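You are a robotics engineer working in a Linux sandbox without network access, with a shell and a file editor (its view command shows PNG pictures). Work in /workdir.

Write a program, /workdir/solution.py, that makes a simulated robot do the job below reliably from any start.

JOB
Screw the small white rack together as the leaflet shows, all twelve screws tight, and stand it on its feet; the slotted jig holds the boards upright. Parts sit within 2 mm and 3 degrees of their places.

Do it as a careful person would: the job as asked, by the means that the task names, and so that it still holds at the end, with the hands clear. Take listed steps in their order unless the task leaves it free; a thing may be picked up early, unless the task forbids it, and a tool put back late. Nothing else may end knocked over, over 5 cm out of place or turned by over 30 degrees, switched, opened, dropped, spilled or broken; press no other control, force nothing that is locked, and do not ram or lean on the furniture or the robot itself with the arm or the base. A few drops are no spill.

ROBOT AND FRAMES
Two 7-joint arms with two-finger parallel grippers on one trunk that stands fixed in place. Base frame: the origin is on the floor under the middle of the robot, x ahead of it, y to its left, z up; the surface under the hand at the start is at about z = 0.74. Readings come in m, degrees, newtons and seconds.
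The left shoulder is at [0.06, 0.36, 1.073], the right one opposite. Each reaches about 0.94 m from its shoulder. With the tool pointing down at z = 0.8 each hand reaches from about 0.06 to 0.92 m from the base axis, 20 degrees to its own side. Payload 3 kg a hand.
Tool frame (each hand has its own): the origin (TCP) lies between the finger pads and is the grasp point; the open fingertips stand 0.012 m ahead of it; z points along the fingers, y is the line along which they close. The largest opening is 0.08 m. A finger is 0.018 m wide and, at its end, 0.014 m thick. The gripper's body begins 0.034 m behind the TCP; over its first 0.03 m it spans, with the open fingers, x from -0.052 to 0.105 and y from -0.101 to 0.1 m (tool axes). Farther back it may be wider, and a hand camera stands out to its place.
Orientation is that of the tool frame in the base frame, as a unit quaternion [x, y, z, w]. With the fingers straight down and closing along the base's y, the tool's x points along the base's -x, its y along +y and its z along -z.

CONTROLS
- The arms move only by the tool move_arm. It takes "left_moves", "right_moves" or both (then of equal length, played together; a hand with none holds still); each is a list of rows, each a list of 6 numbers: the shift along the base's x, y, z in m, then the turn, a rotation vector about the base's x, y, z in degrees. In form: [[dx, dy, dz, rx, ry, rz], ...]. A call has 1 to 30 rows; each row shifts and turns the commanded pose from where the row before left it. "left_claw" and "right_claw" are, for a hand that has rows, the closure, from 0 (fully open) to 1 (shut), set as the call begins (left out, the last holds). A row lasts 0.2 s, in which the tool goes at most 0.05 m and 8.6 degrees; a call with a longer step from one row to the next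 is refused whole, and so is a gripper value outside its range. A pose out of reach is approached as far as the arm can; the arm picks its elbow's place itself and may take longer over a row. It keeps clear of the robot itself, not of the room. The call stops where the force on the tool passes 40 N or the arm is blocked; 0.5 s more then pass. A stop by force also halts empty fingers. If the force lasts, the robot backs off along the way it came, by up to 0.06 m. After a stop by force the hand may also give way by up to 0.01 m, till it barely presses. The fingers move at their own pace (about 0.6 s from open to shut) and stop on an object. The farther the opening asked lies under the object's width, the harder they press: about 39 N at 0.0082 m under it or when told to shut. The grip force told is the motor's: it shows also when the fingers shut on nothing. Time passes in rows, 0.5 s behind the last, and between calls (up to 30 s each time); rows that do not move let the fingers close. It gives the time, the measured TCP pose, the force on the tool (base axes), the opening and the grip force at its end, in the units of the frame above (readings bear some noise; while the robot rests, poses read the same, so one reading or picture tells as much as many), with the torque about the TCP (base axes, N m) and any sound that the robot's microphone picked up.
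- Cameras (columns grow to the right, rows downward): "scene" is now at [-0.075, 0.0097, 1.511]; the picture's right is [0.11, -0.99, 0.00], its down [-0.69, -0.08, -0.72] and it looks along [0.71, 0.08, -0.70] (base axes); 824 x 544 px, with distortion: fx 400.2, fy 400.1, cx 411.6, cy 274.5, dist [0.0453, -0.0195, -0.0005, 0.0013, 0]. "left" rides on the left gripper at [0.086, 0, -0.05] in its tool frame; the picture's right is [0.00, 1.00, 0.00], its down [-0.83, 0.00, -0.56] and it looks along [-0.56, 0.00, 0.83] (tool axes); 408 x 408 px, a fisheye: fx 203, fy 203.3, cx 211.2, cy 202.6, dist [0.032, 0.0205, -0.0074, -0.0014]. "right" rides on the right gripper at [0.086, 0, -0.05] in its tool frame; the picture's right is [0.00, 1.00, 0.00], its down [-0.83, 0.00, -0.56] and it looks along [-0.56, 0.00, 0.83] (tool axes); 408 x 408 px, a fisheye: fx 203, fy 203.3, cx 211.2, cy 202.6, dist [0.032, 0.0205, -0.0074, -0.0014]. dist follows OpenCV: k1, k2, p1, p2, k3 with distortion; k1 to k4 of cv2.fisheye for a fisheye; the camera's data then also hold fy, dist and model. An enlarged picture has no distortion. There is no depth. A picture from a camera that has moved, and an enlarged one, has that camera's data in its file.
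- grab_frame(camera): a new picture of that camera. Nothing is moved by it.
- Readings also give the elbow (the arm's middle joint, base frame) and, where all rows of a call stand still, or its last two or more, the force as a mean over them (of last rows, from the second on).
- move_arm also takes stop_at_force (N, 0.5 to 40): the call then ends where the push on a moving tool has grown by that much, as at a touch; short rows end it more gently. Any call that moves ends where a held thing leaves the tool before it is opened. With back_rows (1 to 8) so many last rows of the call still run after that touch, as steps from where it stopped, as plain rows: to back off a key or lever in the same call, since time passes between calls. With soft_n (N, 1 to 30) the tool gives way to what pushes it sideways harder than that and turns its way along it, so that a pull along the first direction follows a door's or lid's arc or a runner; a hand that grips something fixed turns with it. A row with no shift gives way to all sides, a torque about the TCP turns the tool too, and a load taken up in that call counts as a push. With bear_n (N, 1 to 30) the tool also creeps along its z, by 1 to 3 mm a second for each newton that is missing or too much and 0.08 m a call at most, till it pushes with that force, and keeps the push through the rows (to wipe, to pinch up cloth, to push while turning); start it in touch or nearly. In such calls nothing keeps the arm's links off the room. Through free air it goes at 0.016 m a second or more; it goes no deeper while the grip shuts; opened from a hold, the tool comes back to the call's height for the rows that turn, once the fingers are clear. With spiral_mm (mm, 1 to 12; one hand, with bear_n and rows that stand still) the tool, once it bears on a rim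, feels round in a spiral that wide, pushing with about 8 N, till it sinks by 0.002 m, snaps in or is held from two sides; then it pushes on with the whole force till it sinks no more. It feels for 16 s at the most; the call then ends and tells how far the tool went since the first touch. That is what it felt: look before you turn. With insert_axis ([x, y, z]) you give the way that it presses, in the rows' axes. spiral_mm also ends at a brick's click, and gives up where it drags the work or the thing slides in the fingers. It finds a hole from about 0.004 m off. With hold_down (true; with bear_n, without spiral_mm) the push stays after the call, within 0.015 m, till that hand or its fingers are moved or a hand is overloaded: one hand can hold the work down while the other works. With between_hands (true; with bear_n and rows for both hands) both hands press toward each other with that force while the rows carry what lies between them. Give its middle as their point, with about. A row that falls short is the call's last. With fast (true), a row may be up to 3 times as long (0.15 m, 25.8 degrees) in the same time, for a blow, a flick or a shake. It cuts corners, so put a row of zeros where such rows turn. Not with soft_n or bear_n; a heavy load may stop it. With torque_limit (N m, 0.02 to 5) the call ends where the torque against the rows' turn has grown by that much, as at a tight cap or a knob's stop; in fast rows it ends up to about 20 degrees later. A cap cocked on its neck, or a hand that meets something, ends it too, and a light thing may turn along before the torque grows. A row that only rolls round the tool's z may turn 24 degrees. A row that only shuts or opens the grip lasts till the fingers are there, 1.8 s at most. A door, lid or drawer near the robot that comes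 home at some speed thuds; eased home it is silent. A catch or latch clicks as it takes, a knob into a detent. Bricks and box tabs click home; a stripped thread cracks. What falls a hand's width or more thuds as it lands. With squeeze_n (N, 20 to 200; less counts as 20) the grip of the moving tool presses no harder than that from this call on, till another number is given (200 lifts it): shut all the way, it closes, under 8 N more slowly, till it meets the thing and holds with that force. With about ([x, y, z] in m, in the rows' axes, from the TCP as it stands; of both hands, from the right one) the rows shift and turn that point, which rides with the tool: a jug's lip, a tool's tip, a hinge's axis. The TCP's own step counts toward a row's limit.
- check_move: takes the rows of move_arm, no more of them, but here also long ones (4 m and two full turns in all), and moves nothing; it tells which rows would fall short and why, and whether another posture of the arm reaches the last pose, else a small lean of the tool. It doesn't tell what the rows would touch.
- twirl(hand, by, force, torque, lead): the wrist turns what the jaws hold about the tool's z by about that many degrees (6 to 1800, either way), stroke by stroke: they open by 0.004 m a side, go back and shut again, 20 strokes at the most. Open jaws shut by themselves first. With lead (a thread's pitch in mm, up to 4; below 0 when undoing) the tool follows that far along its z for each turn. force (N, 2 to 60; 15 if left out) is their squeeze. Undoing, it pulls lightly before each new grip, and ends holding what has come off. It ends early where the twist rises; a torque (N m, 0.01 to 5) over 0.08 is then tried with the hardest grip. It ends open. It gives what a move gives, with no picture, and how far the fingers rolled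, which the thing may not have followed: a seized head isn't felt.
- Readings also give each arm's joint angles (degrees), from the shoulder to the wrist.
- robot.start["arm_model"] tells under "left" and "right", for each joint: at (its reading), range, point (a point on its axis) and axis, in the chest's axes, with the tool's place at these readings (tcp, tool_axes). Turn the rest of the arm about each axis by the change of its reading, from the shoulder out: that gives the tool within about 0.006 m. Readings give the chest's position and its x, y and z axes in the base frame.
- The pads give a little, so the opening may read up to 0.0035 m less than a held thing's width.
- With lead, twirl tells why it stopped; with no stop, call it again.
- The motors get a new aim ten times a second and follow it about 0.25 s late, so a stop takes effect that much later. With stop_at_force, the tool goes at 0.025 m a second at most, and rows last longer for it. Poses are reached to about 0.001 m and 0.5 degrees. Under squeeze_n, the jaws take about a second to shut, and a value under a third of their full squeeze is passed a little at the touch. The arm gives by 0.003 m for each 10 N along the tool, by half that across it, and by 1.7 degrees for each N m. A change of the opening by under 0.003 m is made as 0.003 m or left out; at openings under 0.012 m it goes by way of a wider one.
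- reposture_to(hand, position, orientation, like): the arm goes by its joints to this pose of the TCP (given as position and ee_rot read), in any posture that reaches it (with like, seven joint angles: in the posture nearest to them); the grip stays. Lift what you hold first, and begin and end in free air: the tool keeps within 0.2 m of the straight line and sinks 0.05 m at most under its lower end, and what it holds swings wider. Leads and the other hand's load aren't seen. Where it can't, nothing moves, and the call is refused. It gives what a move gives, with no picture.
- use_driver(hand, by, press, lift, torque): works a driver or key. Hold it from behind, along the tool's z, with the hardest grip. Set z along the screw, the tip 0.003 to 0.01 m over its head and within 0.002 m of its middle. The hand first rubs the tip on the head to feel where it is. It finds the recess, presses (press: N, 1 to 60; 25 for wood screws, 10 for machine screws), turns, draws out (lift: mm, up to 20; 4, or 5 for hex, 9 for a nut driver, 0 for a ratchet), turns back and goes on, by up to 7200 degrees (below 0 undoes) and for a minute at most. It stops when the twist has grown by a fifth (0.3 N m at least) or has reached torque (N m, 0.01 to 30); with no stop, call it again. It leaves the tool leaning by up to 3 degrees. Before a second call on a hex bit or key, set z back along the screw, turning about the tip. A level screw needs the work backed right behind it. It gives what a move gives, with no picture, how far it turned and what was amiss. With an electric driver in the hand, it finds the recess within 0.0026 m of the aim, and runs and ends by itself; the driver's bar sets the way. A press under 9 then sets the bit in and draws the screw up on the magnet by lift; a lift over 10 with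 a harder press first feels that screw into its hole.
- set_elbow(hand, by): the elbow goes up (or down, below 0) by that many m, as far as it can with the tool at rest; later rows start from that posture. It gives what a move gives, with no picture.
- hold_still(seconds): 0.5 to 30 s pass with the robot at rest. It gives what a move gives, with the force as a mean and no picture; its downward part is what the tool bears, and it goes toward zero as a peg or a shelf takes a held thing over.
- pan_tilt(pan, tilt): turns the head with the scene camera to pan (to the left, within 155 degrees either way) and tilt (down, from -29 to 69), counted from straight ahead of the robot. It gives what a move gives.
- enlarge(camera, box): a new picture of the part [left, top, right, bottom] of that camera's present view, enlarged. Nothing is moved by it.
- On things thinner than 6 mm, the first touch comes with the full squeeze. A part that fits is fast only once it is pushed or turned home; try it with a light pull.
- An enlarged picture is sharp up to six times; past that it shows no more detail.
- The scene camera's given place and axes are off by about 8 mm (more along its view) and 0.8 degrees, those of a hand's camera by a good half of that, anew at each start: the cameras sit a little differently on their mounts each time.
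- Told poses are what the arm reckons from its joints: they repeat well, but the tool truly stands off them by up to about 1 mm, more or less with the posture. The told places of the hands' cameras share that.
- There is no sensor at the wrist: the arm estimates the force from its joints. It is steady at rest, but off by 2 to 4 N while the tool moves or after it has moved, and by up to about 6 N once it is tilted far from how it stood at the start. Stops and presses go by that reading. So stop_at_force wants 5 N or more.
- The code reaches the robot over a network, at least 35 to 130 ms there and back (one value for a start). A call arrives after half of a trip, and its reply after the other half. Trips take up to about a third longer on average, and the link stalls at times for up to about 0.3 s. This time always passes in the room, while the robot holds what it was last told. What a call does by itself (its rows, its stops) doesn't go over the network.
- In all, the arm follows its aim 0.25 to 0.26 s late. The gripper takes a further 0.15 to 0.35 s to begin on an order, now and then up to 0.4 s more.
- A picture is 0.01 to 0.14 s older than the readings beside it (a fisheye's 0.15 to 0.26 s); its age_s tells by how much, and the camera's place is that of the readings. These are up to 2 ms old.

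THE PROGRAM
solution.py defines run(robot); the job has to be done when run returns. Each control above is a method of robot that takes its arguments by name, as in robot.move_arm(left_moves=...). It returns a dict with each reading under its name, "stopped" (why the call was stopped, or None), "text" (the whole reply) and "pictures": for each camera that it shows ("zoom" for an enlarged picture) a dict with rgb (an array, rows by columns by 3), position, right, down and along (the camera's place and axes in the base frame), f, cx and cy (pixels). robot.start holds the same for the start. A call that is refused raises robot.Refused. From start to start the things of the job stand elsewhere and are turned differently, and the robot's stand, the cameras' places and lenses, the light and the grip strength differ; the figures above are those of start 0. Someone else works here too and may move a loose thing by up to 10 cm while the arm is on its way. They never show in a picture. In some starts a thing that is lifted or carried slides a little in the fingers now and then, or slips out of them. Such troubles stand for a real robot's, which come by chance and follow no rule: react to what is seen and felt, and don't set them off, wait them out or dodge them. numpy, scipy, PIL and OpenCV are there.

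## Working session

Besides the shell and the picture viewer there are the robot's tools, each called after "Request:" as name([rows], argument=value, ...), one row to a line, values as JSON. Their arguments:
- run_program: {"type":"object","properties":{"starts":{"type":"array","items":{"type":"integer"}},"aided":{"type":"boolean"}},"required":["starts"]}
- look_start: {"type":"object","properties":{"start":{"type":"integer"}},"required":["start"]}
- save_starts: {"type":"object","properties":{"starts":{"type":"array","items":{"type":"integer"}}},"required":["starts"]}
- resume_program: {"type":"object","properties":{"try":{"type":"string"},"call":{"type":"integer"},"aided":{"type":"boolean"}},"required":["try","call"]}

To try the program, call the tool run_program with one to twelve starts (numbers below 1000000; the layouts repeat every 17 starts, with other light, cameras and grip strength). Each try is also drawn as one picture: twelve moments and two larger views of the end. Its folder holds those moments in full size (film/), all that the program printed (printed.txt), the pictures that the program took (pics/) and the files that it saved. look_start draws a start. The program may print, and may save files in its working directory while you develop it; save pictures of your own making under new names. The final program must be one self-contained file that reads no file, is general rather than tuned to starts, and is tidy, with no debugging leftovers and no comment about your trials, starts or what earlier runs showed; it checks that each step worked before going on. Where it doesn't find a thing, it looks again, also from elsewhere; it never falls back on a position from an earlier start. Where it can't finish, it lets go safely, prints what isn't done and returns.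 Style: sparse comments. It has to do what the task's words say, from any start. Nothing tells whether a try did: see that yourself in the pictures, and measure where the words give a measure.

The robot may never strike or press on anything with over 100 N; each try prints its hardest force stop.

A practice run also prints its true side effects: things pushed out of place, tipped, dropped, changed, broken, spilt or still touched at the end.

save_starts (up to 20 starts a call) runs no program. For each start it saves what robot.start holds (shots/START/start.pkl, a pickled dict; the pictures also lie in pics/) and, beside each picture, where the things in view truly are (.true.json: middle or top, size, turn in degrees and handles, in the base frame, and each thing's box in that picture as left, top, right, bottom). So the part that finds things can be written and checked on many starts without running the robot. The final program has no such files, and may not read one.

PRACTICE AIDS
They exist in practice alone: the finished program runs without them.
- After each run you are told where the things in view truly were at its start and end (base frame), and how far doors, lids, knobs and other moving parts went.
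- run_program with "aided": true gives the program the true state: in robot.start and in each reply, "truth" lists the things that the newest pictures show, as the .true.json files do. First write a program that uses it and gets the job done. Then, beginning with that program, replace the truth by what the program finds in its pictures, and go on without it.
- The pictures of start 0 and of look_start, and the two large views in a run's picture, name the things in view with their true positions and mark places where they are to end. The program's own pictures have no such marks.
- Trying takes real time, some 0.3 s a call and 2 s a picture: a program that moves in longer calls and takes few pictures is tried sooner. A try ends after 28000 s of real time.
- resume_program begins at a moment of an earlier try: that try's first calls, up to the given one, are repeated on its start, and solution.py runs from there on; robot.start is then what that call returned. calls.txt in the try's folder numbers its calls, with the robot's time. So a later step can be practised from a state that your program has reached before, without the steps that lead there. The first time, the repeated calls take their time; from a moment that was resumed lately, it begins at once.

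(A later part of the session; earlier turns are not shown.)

View /tmp/a.png

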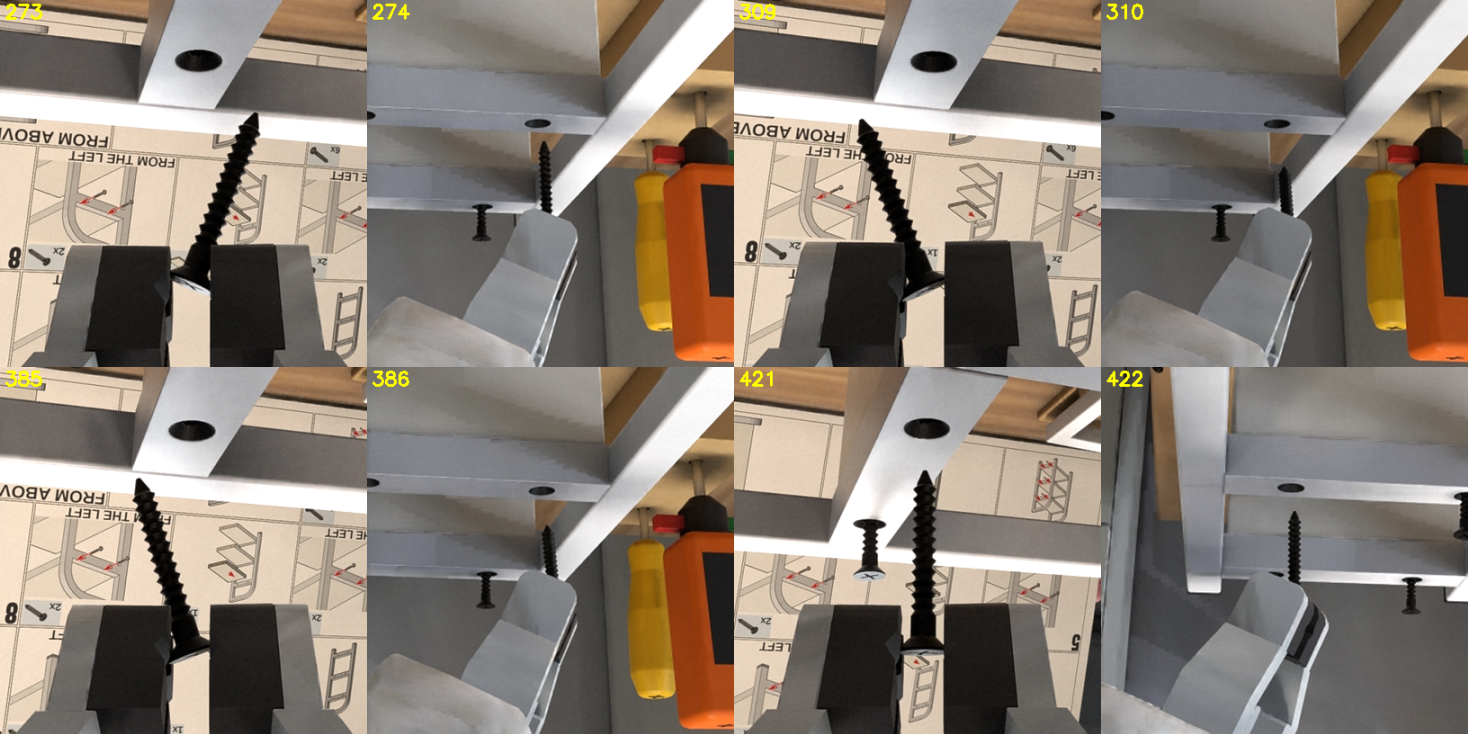

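```bash
cd /workdir && wc -l src/*.py && cat dev/b.sh && cat dev/ed.py && cat src/a_geometry.py src/b_arm.py
```

```text
  190 src/a_geometry.py
  232 src/b_arm.py
   56 src/c_view.py
  124 src/d_shapes.py
  195 src/e_find.py
  111 src/e_screws.py
  214 src/f_bench.py
  150 src/g_stock.py
  169 src/h_parts.py
  349 src/i_screws.py
  150 src/j_driving.py
 1940 total
#!/bin/bash
# b.sh [checkpoint.pkl] <<< code : all src + dev helpers + CK + stdin -> solution.py
cd /workdir; { cat src/[a-y]_*.py dev/rec.py; if [ -n "$1" ]; then python -c "import base64,zlib,sys;print('CK=zlib.decompress(base64.b64decode(%r))'%base64.b64encode(zlib.compress(open('$1','rb').read())).decode())"; fi; cat -; } > solution.py; python -m py_compile solution.py
import glob
def F(f): return glob.glob(f'/workdir/src/{f}*.py')[0]
def sub(f,a,b):
    f=F(f); s=open(f).read(); assert s.count(a)==1,(f,a[:60],s.count(a)); open(f,'w').write(s.replace(a,b))
def between(f,a,z,b):
    f=F(f); s=open(f).read(); assert s.count(a)==1,(f,a,s.count(a)); i=s.index(a); j=s.index(z,i+1) if z else len(s); open(f,'w').write(s[:i]+b+s[j:])
"""Assemble the desk rack: boards into the jig, frames on top, twelve screws, then stand it up."""
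import itertools

import cv2
import numpy as np
from scipy.optimize import least_squares
from scipy.spatial.transform import Rotation

X, Y, Z = np.eye(3)


class Trouble(Exception):
    """A step did not work out."""


class Bump(Trouble):
    """A move was stopped or fell short."""


class Lost(Trouble):
    """The held thing left the fingers."""


# ---------------------------------------------------------------- geometry

def unit(v):
    v = np.asarray(v, float)
    return v / np.linalg.norm(v, axis=-1, keepdims=True)


def wrap(degrees, period=360):
    return (degrees + period / 2) % period - period / 2


def whole_steps(values, step):
    return np.round(values / step - 0.05 * np.sign(values)) * step


def spin(degrees):
    return Rotation.from_rotvec(np.asarray(degrees, float), degrees=True).as_matrix()


def spin_of(matrix):
    return Rotation.from_matrix(matrix).as_rotvec(degrees=True)


def spin_between(a, b):
    axis = np.cross(unit(a), unit(b))
    sine = np.linalg.norm(axis)
    return spin(axis / max(sine, 1e-12) * np.degrees(np.arctan2(sine, unit(a) @ unit(b))))


def heading(v):
    return np.degrees(np.arctan2(v[1], v[0]))


def level(yaw):
    return np.array([np.cos(np.radians(yaw)), np.sin(np.radians(yaw)), 0.0])


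def attitude(yaw=0, tilt=0, roll=0):
    """Fingers down, pitched toward the heading; with roll 0 the camera is on the near side."""
    return spin(Z * yaw) @ spin(-Y * tilt) @ np.diag([-1.0, 1, -1]) @ spin(Z * roll)


class Pose:
    def __init__(self, p=(0, 0, 0), R=None):
        self.p = np.array(p, float)
        self.R = np.eye(3) if R is None else np.array(R, float)

    @staticmethod
    def flat(x, y, z, yaw):
        return Pose((x, y, z), spin(Z * yaw))

    @staticmethod
    def holding(local, place, R):
        """The pose with axes R that has its point `local` at `place`."""
        return Pose(np.asarray(place) - R @ np.asarray(local), R)

    def __call__(self, points):
        return self.p + np.asarray(points, float) @ self.R.T

    def __matmul__(self, other):
        return Pose(self(other.p), self.R @ other.R)

    def __add__(self, shift):
        return Pose(self.p + shift, self.R)

    def __sub__(self, shift):
        return Pose(self.p - shift, self.R)

    @property
    def yaw(self):
        return heading(self.R[:, 0])

    def local(self, points):
        return (np.asarray(points, float) - self.p) @ self.R

    def inverse(self):
        return Pose(-self.p @ self.R, self.R.T)

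    def at_height(self, z):
        return Pose((self.p[0], self.p[1], z), self.R)

    def turned(self, R, about=None):
        about = self.p if about is None else about
        return Pose(about + R @ (self.p - about), R @ self.R)

    def nudged(self, six):
        """Shifted (m) and turned (degrees) in its own axes."""
        return self @ Pose(six[:3], spin(six[3:]))

    def apart(self, other):
        return np.linalg.norm(other.p - self.p), np.linalg.norm(spin_of(other.R @ self.R.T))

    def toward(self, other, step, turn, about=(0, 0, 0)):
        """Poses on the way to another; the own point `about` goes straight."""
        start, end, twist = self(about), other(about), spin_of(other.R @ self.R.T)
        angle = np.linalg.norm(twist)
        way = np.linalg.norm(end - start) + np.radians(angle) * np.linalg.norm(about)
        count = max(1, int(np.ceil(max(way / step, angle / turn))))
        return [Pose.holding(about, start + (end - start) * k, spin(twist * k) @ self.R)
                for k in np.arange(1, count + 1) / count]


class Boxes:
    """Oriented boxes: middles, axes and half sizes."""

    def __init__(self, *spans):
        spans = np.array(spans, float).reshape(-1, 3, 2)
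        self.c, self.h = spans.mean(2), np.ptp(spans, axis=2) / 2
        self.R = np.tile(np.eye(3), (len(spans), 1, 1))

    @staticmethod
    def of(c, R, h):
        boxes = Boxes()
        boxes.c, boxes.R, boxes.h = c, R, h
        return boxes

    def __add__(self, other):
        return Boxes.of(*(np.concatenate([getattr(self, k), getattr(other, k)]) for k in 'cRh'))

    def at(self, pose):
        return Boxes.of(pose(self.c), pose.R @ self.R, self.h)

    def grown(self, margin):
        return Boxes.of(self.c, self.R, self.h + margin)

    def corners(self):
        signs = np.array(list(itertools.product((-1, 1), repeat=3)))
        return (self.c[:, None] + np.einsum('bij,bkj->bki', self.R, self.h[:, None] * signs)).reshape(-1, 3)

    def gap(self, other):
        """A lower bound of the distance to the other boxes, by separating axes."""
        if not len(self.c) or not len(other.c):
            return 1.0
        C = np.einsum('aki,bkj->abij', self.R, other.R)
        t = np.einsum('aki,abk->abi', self.R, other.c[None] - self.c[:, None])
        A, ha, hb = abs(C), self.h[:, None], other.h[None]
        gaps = np.maximum((abs(t) - ha - (A * hb[:, :, None]).sum(3)).max(2),
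                          (abs((C * t[..., None]).sum(2)) - hb - (A * ha[..., None]).sum(2)).max(2))
        a, b = np.nonzero(gaps < 0.03)
        if len(a):
            C, A, t, ha, hb = C[a, b], A[a, b], t[a, b, :, None], self.h[a, :, None], other.h[b, None]
            i, j = [1, 2, 0], [2, 0, 1]
            cross = (abs(t[:, j] * C[:, i] - t[:, i] * C[:, j]) - ha[:, i] * A[:, j] - ha[:, j] * A[:, i]
                     - hb[..., i] * A[..., j] - hb[..., j] * A[..., i])
            sine = np.sqrt(np.maximum(1 - C * C, 0))
            cross = np.where(sine > 0.02, cross / np.maximum(sine, 0.02), -1)
            gaps[a, b] = np.maximum(gaps[a, b], cross.max((1, 2)))
        return gaps.min()

    def edges(self):
        """Each edge as its two ends and the outward normals of its two faces."""
        found = []
        for c, R, h in zip(self.c, self.R, self.h):
            for axis, s, t in itertools.product(range(3), (-1, 1), (-1, 1)):
                i, j = (axis + 1) % 3, (axis + 2) % 3
                middle = c + s * h[i] * R[:, i] + t * h[j] * R[:, j]
                found.append([middle - h[axis] * R[:, axis], middle + h[axis] * R[:, axis], s * R[:, i], t * R[:, j]])
        return np.array(found)

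    def hide(self, eye, points):
        """Which of the points lie behind a box, seen from the eye."""
        start = np.einsum('bki,bk->bi', self.R, eye - self.c)[None]
        way = np.einsum('bki,nk->nbi', self.R, points - eye)
        way = np.where(abs(way) < 1e-9, 1e-9, way)
        near, far = (-self.h + 3e-4 - start) / way, (self.h - 3e-4 - start) / way
        enter, leave = np.minimum(near, far).max(2), np.maximum(near, far).min(2)
        return ((enter < leave) & (enter < 1) & (leave > 0)).any(1)


# ---------------------------------------------------------------- the arms

JOINT_RANGE = np.array([[-164, 164], [-99, 99], [-164, 164], [38, 174], [-164, 164], [-33, 179], [-209, 119.0]])
UPPER_ARM, FOREARM, WRIST = np.array([[0.0825, 0, 0.316], [-0.0825, 0, 0.384], [-0.088, 0, 0.207]])
FINGERTIP = 0.012
OPEN = 0.08
CAMERA = Pose((0.0863, 0, -0.0506), spin(-Y * 34.24) @ spin(Z * 90))
HAND = Boxes([(-0.022, 0.022), (-0.104, 0.104), (-0.07, -0.034)],
             [(-0.029, 0.029), (-0.104, 0.104), (-0.15, -0.07)],
             [(-0.053, -0.02), (-0.018, 0.018), (-0.084, -0.044)],
             [(0.02, 0.085), (-0.009, 0.009), (-0.1, -0.068)],
             [(-0.046, 0.046), (-0.046, 0.046), (-0.3, -0.11)]
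             ) + Boxes([(-0.0135, 0.0135), (-0.0135, 0.0135), (-0.026, 0.0)]).at(CAMERA)


def fingers(width):
    spans = [[(-0.009, 0.009), (0, 0.0148), (-0.006, FINGERTIP)],
             [(-0.01, 0.01), (0, 0.02), (-0.016, -0.006)],
             [(-0.0105, 0.0105), (0, 0.026), (-0.034, -0.016)]]
    one = Boxes(*spans).at(Pose(Y * width / 2))
    return one + one.at(Pose(R=spin(Z * 180)))


def reach_down(R):
    """How far the fingers reach below the TCP in this attitude."""
    return -fingers(0).at(Pose(R=R)).corners()[:, 2].min()


def turn_z(angle):
    c, s, zero = np.cos(angle), np.sin(angle), np.zeros_like(angle)
    return np.stack([c, -s, zero, s, c, zero, zero, zero, zero + 1], -1).reshape(np.shape(angle) + (3, 3))


def turn_y(angle):
    c, s, zero = np.cos(angle), np.sin(angle), np.zeros_like(angle)
    return np.stack([c, zero, s, zero, zero + 1, zero, -s, zero, c], -1).reshape(np.shape(angle) + (3, 3))


class Linkage:
    """Kinematics of one arm; sign is +1 for the right one."""

    def __init__(self, sign):
        self.sign = sign
        self.shoulder = np.array([0.06, -0.36 * sign, 1.073])

    def frames(self, joints):
        q, s = np.radians(joints), self.sign
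        upper = turn_z(s * q[0]) @ turn_y(q[1]) @ turn_z(s * q[2])
        fore = upper @ turn_y(q[3])
        last = fore @ turn_z(s * q[4]) @ turn_y(q[5])
        elbow = self.shoulder + upper @ UPPER_ARM
        wrist = elbow + fore @ FOREARM
        return (Pose(wrist, fore), Pose(wrist, fore @ turn_z(s * q[4])), Pose(wrist, last),
                Pose(wrist + last @ WRIST, last @ turn_z(s * q[6])))

    def boxes(self, joints):
        fore, tube, last, _ = self.frames(joints)
        side = sorted(self.sign * np.array([-0.06, 0.125]))
        return (Boxes([(-0.06, 0.15), (-0.08, 0.08), (-0.45, -0.22)]).at(fore)
                + Boxes([(-0.058, 0.058), side, (-0.24, 0.055)]).at(tube)
                + Boxes([(-0.09, 0.05), (-0.05, 0.05), (-0.05, 0.055)]).at(last))

    def postures(self, pose, margin=4):
        """All joint sets that reach the pose, one for each step of the last joint."""
        s, q7 = self.sign, np.radians(np.arange(-208, 119, 1.0))
        last = pose.R @ turn_z(-s * q7)
        back = np.einsum('nij,ni->nj', last, self.shoulder - pose.p + last @ WRIST)
        a, b = np.linalg.norm(UPPER_ARM), np.linalg.norm(FOREARM)
        cosine = ((back * back).sum(1) - a * a - b * b) / (2 * a * b)
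        q4 = np.arccos(np.clip(cosine, -1, 1)) + np.arcsin(UPPER_ARM[0] / a) - np.arcsin(FOREARM[0] / b)
        seen = -FOREARM - turn_y(-q4) @ UPPER_ARM
        share = seen[:, 2] / np.hypot(back[:, 0], back[:, 2])
        good = (abs(cosine) < 1) & (abs(share) < 1)
        q7, last, back, q4, seen, share = (v[good] for v in (q7, last, back, q4, seen, share))
        found = []
        for branch in (1, -1):
            q6 = np.arctan2(-back[:, 0], back[:, 2]) + branch * np.arccos(share)
            u = np.einsum('nij,nj->ni', turn_y(q6), back)
            q5 = np.arctan2(seen[:, 1], seen[:, 0]) - np.arctan2(u[:, 1], u[:, 0])
            upper = last @ turn_y(-q6) @ turn_z(-q5) @ turn_y(-q4)
            for e in (1, -1):
                found.append(np.c_[s * np.arctan2(e * upper[:, 1, 2], e * upper[:, 0, 2]),
                                   e * np.arccos(np.clip(upper[:, 2, 2], -1, 1)),
                                   s * np.arctan2(e * upper[:, 2, 1], -e * upper[:, 2, 0]), q4, s * q5, q6, q7])
        joints = np.degrees(np.vstack(found))
        joints[:, :6] = wrap(joints[:, :6])
        return joints[((joints > JOINT_RANGE[:, 0] + margin) & (joints < JOINT_RANGE[:, 1] - margin)).all(1)]

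    def easy(self, pose, margin=4):
        """The posture with the elbow up and the wrist unflipped, or None."""
        joints = self.postures(pose, margin)
        joints = joints[(abs(joints[:, 4]) < 75) & (abs(joints[:, 2]) < 50) & (abs(joints[:, 0]) < 75)]
        return joints[(joints[:, 2] ** 2 + 0.1 * joints[:, 4] ** 2).argmin()] if len(joints) else None

    def roomy(self, pose):
        """Postures far from the joints' limits and from a straight wrist, the best first."""
        joints = self.postures(pose)
        slack = np.minimum(joints - JOINT_RANGE[:, 0], JOINT_RANGE[:, 1] - joints)
        cost = ((np.maximum(30 - slack, 0) ** 2).sum(1) + np.maximum(30 - joints[:, 5], 0) ** 2
                + 0.1 * joints[:, 2] ** 2 + 0.05 * joints[:, 0] ** 2)
        return joints[cost.argsort()]

    def nearest(self, pose, start):
        joints = self.postures(pose, 1)
        return joints[((joints - start) ** 2).sum(1).argmin()] if len(joints) else None


class Arm:
    def __init__(self, bench, side):
        self.bench, self.side = bench, side
        self.links = Linkage(1 if side == 'right' else -1)
        self.mount = CAMERA
        self.held, self.grip, self.held_width = None, Pose(), 0.0
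        self.offset = np.zeros(3)
        self.aim = self.told

    def reading(self, name):
        return self.bench.state[f'{self.side}_{name}']

    @property
    def told(self):
        return Pose(self.offset + self.reading('position'), Rotation.from_quat(self.reading('ee_rot')).as_matrix())

    @property
    def joints(self):
        return np.array(self.reading('joint angles'))

    @property
    def flipped(self):
        return abs(self.joints[4]) > 85 or abs(self.joints[2]) > 60

    @property
    def width(self):
        return self.reading('grip_width')

    @property
    def force(self):
        return np.array(self.reading('ft_force'))

    def hand(self, pose, width=None, load=True):
        load = self.held.shape.solid.at(self.grip) if self.held and load else Boxes()
        return (HAND + fingers(self.width if width is None else width) + load).at(pose)

    def carrying(self, pose):
        """The tool pose that puts the held thing at a pose."""
        return pose @ self.grip.inverse()

    def check_hold(self):
        if self.held:
            self.held.pose = self.told @ self.grip
            if self.width < 0.55 * self.held_width:
                name, self.held = self.held.shape.name, None
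                raise Lost(f'the {name} slipped from the {self.side} hand')

    def take(self, thing, width, slack=0.004, **options):
        """Shut the fingers on a thing that is so wide."""
        self.move(width=0, **options)
        if not width - slack < self.width < width + slack / 2:
            raise Trouble(f'the fingers missed the {thing.shape.name} (opening {self.width * 1000:.1f} mm)')
        self.held, self.grip, self.held_width = thing, self.told.inverse() @ thing.pose, self.width

    def release(self, width):
        self.check_hold()
        self.held = None
        self.move(width=width)

    def body(self):
        return self.hand(self.told) + self.links.boxes(self.joints)

    def move(self, *poses, width=None, step=0.045, turn=8.0, rest=0, about=(0, 0, 0), feel=False, **options):
        """Go through the poses. With `feel`, a stop is told instead of raised."""
        path = [self.aim]
        for pose in poses:
            path += path[-1].toward(pose, step, turn, about)
        rows = [[*map(float, b.p - a.p), *map(float, spin_of(b.R @ a.R.T))] for a, b in zip(path, path[1:])]
        rows += [[0.0] * 6] * max(rest, 0 if rows else 1)
        if width is not None:
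            options[f'{self.side}_claw'] = float(np.clip(1 - width / OPEN, 0, 1))
        for first in range(0, len(rows), 30):
            stopped = self.bench.call('move_arm', **{f'{self.side}_moves': rows[first:first + 30]}, **options)['stopped']
            self.aim = self.told if stopped else path[min(first + 30, len(path) - 1)]
            self.check_hold()
            if stopped:
                if feel:
                    return stopped
                raise Bump(stopped)
        distance, angle = self.aim.apart(self.told)
        if not feel and (distance > 0.012 or angle > 5):
            self.aim = self.told
            raise Bump(f'the {self.side} arm fell short by {distance * 1000:.0f} mm, {angle:.0f} degrees')
        return None

    def settle(self, goal, about=(0, 0, 0), tries=2):
        """Close in on a pose by the steady camera data; the arm goes in steps of 1 mm and half a degree."""
        for _ in range(tries):
            now = self.exact()
            twist = whole_steps(spin_of(goal.R @ now.R.T), 0.5)
            shift = whole_steps(goal(about) - now.turned(spin(twist))(about), 0.001)
            if not twist.any() and not shift.any():
                return
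            self.move(self.aim.turned(spin(twist)) + shift, step=0.01, rest=2)

    def back_off(self, shift, **options):
        """Leave a contact, where the commanded pose has run ahead of the tool."""
        self.move(self.aim + shift, feel=True, **options)
        self.aim = self.told

    def reposture(self, pose, joints):
        reply = self.bench.call('reposture_to', hand=self.side, position=(pose.p - self.offset).tolist(),
                                orientation=Rotation.from_matrix(pose.R).as_quat().tolist(), like=joints.tolist())
        self.aim = self.told
        self.check_hold()
        if reply['stopped']:
            raise Bump(reply['stopped'])

    def look(self, points, pad=8):
        """An enlarged picture of the hand camera that takes in the points."""
        lens = self.bench.lens[self.side]
        local = (self.told @ self.mount).local(np.reshape(points, (-1, 3)))
        radius = np.hypot(local[:, 0], local[:, 1]) + 1e-9
        angle = np.minimum(np.arctan2(radius, local[:, 2]), 1.2)
        angle *= 1 + sum(k * angle ** (2 * n + 2) for n, k in enumerate(lens['dist']))
        pixels = np.array([lens['cx'], lens['cy']]) + lens['f'] * local[:, :2] * (angle / radius)[:, None]
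        view = View(self.bench.enlarge(self.side, pixels, pad), self.mount)
        self.offset += view.tool.p - self.told.p
        return view

    def exact(self):
        """The tool's pose by the camera's data, which are steadier than the readings."""
        return self.look(self.told(Z * FINGERTIP)).tool
```

```bash
cd /workdir && cat src/j_driving.py && ls dev && cat dev/off.py | head -120
```

```text
# ---------------------------------------------------------------- driving screws

DRIVER_GRIP = Pose((0, 0, 0.198), attitude(0, 35))
RECESS = 0.0045
DOWN = dict(insert_axis=[0, 0, -1], feel=True)
AROUND = [(0, 0), (-1, 0), (1, 0), (0, 1), (0, -1), (-1.4, 1.2), (1.4, -1.2), (1.4, 1.2), (-1.4, -1.2)]


def find_stud(view, hole):
    """Where a hole and the head of a screw that stands in it are; None if they don't show as two dark discs."""
    for shift in itertools.product((0, -0.004, 0.004), (0, -0.004, 0.004), [0]):
        if (pixel := find_hole(view, Pose(hole + shift), COUNTERSINK, 0.003)) is not None:
            place = view.hit(pixel, hole)
            if (pixel := find_hole(view, Pose(place + Z * PROUD), HEAD_RADIUS, 0.003)) is not None:
                return place, view.hit(pixel, place + Z * PROUD)
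    return None


def rim_marks(view, radius, pose, reach, cover):
    """Marks on the flanks of a dark disc, where neither a screw's shank nor the bit is in the way."""
    near = heading(pose.local(view.pose.p))
    spokes = np.array([level(near + sign * angle) for angle in range(35, 120, 6) for sign in (-1, 1)])
    return trace(view, pose, spokes * radius, np.cross(Z, spokes), reach, cover, dark=True)


def find_rim(view, place, radius):
    pose, share, _ = refine(radius, [view], Pose(place), FREE[:2], (0.002, 0.001, 0.0005), rim_marks)
    return pose.p if share > 0.6 else None


class Driller(Fitter):
    """Works the electric driver."""

    def check_holder(self):
        self.sight(self.right, self.holder, [(0, 15, 15, 0.3, 0)], FLAT)
        self.hand_driver.pose = self.holder.pose

    def take_driver(self):
        arm, driver = self.right, self.driver
        self.check_holder()
        driver.pose = self.holder.pose @ Pose(DRIVER_HOLE)
        goal = driver.pose @ DRIVER_GRIP
        self.travel(arm, goal - goal.R[:, 2] * 0.06, width=0.066)
        arm.move(goal, step=0.01, stop_at_force=10)
        arm.settle(goal, tries=1)
        arm.take(driver, 0.042, squeeze_n=200)
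        arm.move(arm.aim + Z * 0.075, step=0.008, stop_at_force=20)

    def return_driver(self):
        arm = self.right
        self.check_holder()
        seat = arm.carrying(self.holder.pose @ Pose(DRIVER_HOLE))
        self.travel(arm, seat + Z * (STAND + 0.004), margin=0.005, rest=2)
        self.robot.tag = 'return'
        arm.look(self.driver.pose.p + Boxes([(-0.015, 0.015)] * 3).corners())
        arm.settle(seat + Z * (STAND - PLATE + 0.003), arm.grip.p)
        self.note('down', arm.move(seat - Z * 0.002, step=0.004, feel=True, stop_at_force=6), (arm.told.p - seat.p) * 1e3, arm.force)
        if arm.told.p[2] > seat.p[2] + 0.01:
            arm.move(rest=3, bear_n=7, spiral_mm=4, **DOWN)
            self.note('spiral', (arm.told.p - seat.p) * 1e3)
        if arm.told.p[2] > seat.p[2] + 0.01:
            arm.back_off(Z * (seat.p[2] + STAND + 0.01 - arm.told.p[2]), step=0.008)
            raise Trouble('the driver does not go into its stand')
        arm.release(0.066)
        arm.back_off(-seat.R[:, 2] * 0.06, step=0.015)

    def bit(self):
        return self.right.told(self.right.grip.p)

    def aim_bit(self, place):
        arm = self.right
        arm.settle(Pose.holding(arm.grip.p, place, arm.aim.R), arm.grip.p)

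    def seat_bit(self, hole):
        """Put the bit into the recess of the screw that stands in the hole; gives the hole's place, or None."""
        arm = self.right
        for along, across in AROUND[:7]:
            arm.move(arm.aim + (hole + Z * (PROUD + 0.014) - self.bit()) * Z, step=0.005, rest=2)
            found = find_stud(arm.look(hole + STUD.grown(0.01).corners()), hole)
            if found is None:
                return None
            self.note('stud', (found[0] - hole) * 1e3, (found[1] - found[0]) * 1e3)
            hole, head = found
            yaw = self.driver.pose.yaw
            place = head + (level(yaw) * along + level(yaw + 90) * across) * 0.0015 + Z * 0.002
            arm.move(arm.aim + (place - self.bit()) * Z, step=0.005, rest=2)
            self.aim_bit(place)
            arm.move(arm.aim - Z * 0.005, step=0.002, rest=3, bear_n=5, **DOWN)
            self.note('seat', (self.bit() - hole) * 1e3, arm.force)
            if self.bit()[2] < head[2] - RECESS / 2:
                return hole
            arm.back_off(Z * 0.005, step=0.002)
        raise Trouble('the bit does not find the recess')

    def start_screw(self, hole, pilot):
        """Hang the screw over its pilot hole by the bit's magnet and press till the thread bites."""
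        arm, start, yaw = self.right, self.bit()[2], self.driver.pose.yaw
        for along, across in AROUND:
            arm.back_off(Z * 0.004, step=0.002, rest=2)
            view = arm.look(hole + STUD.grown(0.01).corners())
            tip = view.tool(arm.grip.p)
            head = find_rim(view, np.r_[tip[:2], hole[2] + PROUD + max(tip[2] - start, 0)], HEAD_RADIUS)
            self.note('hung', (tip - hole) * 1e3, head is not None and (head - tip) * 1e3, (r := find_rim(view, hole, COUNTERSINK)) is not None and (r - hole) * 1e3)
            if head is not None:
                arm.grip = Pose(view.tool.local(np.r_[head[:2], tip[2]]), arm.grip.R)
            self.aim_bit(np.r_[pilot[:2], start + 0.001] + (level(yaw) * along + level(yaw + 90) * across) * 0.0013)
            arm.move(arm.aim - Z * 0.002, arm.aim - Z * 0.004 - level(yaw) * 0.001, step=0.001)
            arm.move(rest=10, bear_n=12, **DOWN)
            self.note('pressed', (self.bit() - hole) * 1e3, arm.force)
            if self.bit()[2] < start - 0.002:
                return
        arm.back_off(Z * 0.004, step=0.002)
        raise Trouble('the screw does not bite')

    def drive(self, index):
        """Drive a standing screw till its head is flush and the driver stalls."""
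        arm, hole = self.right, self.frame.pose(HOLES[index])
        self.travel(arm, self.over_hole(hole, PROUD + 0.014, 0.035), margin=0.005)
        hole = self.seat_bit(hole)
        if hole is None:
            raise Trouble('no screw stands in the hole')
        start = self.bit()[2]
        self.start_screw(hole, hole + self.misses[index] * (not self.tight))
        arm.move(arm.aim - Z * (self.bit()[2] - start + PROUD), step=0.0006, bear_n=22, **DOWN)
        for _ in range(8):
            last = self.bit()[2]
            arm.move(rest=8, bear_n=25, **DOWN)
            self.note('run', (self.bit() - hole) * 1e3, arm.force, arm.reading('wrist_torque'), self.state['text'].split('head pan')[1][22:200])
            if self.bit()[2] > last - 0.0003:
                break
        sunk = start - self.bit()[2]
        arm.back_off(Z * 0.012, step=0.004)
        arm.move(arm.aim + Z * 0.03)
        if sunk < PROUD - 0.0012:
            raise Trouble('the screw does not go home')
        self.loose.remove(index)
        self.tight.append(index)

    def screw_frame(self):
        """Fix the frame that lies on the boards, from the bottom board to the top one."""
        order = sorted(range(len(HOLES)), key=lambda k: self.frame.pose(HOLES[k]) @ [0.3, 1, 0])
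        for index in order:
            self.persist(self.set_screw, index, tries=8)
        self.park(self.left)
        self.persist(self.take_driver)
        for index in range(len(HOLES)):
            self.persist(self.drive, index)
        self.persist(self.return_driver)
b.sh
bench0.py
e.sh
ed.py
kin0.py
lib0.py
mont.py
more0.py
off.py
old_i.py
rec.py
show.py
view0.py
x.sh
import sys,glob,json,pickle,time,os
src=''.join(open(f).read() for f in sorted(glob.glob('/workdir/src/[a-y]_*.py')))
open('/tmp/built.py','w').write(src); exec(compile(src,'/tmp/built.py','exec'))
np.set_printoptions(precision=4,suppress=True,linewidth=170)
def pic(f):
    z=json.load(open(f[:-4]+'.json')); z['rgb']=cv2.imread(f)[:,:,::-1].copy(); return z
def load(f,mount=None): return View(pic(f),mount)
def bgr(log,gain=1): return np.clip((np.exp(log)-12)*gain,0,255).astype(np.uint8)[:,:,::-1].copy()
def tile(ims,cols,out='/tmp/a.png',sc=1):
    ims=[cv2.cvtColor(i,cv2.COLOR_GRAY2BGR) if i.ndim==2 else i for i in ims]
    if sc!=1: ims=[cv2.resize(i,None,fx=sc,fy=sc,interpolation=cv2.INTER_AREA if sc<1 else cv2.INTER_CUBIC) for i in ims]
    H=max(i.shape[0] for i in ims); W=max(i.shape[1] for i in ims); M=np.zeros((-(-len(ims)//cols)*H,cols*W,3),np.uint8)
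    for k,i in enumerate(ims): M[k//cols*H:k//cols*H+i.shape[0],k%cols*W:k%cols*W+i.shape[1]]=i
    cv2.imwrite(out,M)
def truth(layout):
    T={}
    for c in('scene','left','right'):
        for t in json.load(open(f'/workdir/shots/{layout}/pics/000_{c}.true.json'))['things']: T[(t['name'],tuple(t['centre']))]=t
    return list(T.values())
def draw(im,v,segs,col=(0,255,0)):
    for s in segs:
        a,b=v.project(np.array(s[:2]))*8
        if max(abs(a).max(),abs(b).max())<1e6: cv2.line(im,tuple(int(x) for x in a),tuple(int(x) for x in b),col,1,cv2.LINE_AA,3)
    return im
exec(open('/workdir/dev/rec.py').read())
class _Dummy:
    start={}; Refused=Exception
def ck(f): return restore(_Dummy(),open(f,'rb').read())
def runviews(run):
    """[(log entry, View)] of a run folder"""
    L=pickle.load(open(f'{run}/log.pkl','rb')); fs=sorted(glob.glob(f'{run}/pics/*zoom.png'),key=lambda f:int(os.path.basename(f).split('_')[0]))
    fs=fs[-len(L):] if len(fs)>len(L) else fs; out=[]
    for l,f in zip(L,fs):
        if l['cam']=='scene': v=load(f); v.pose=v.pose@Pose(**l['mount'])
        else: v=load(f,Pose(**l['mount']))
        l['file']=f; out.append((l,v))
    return out
```

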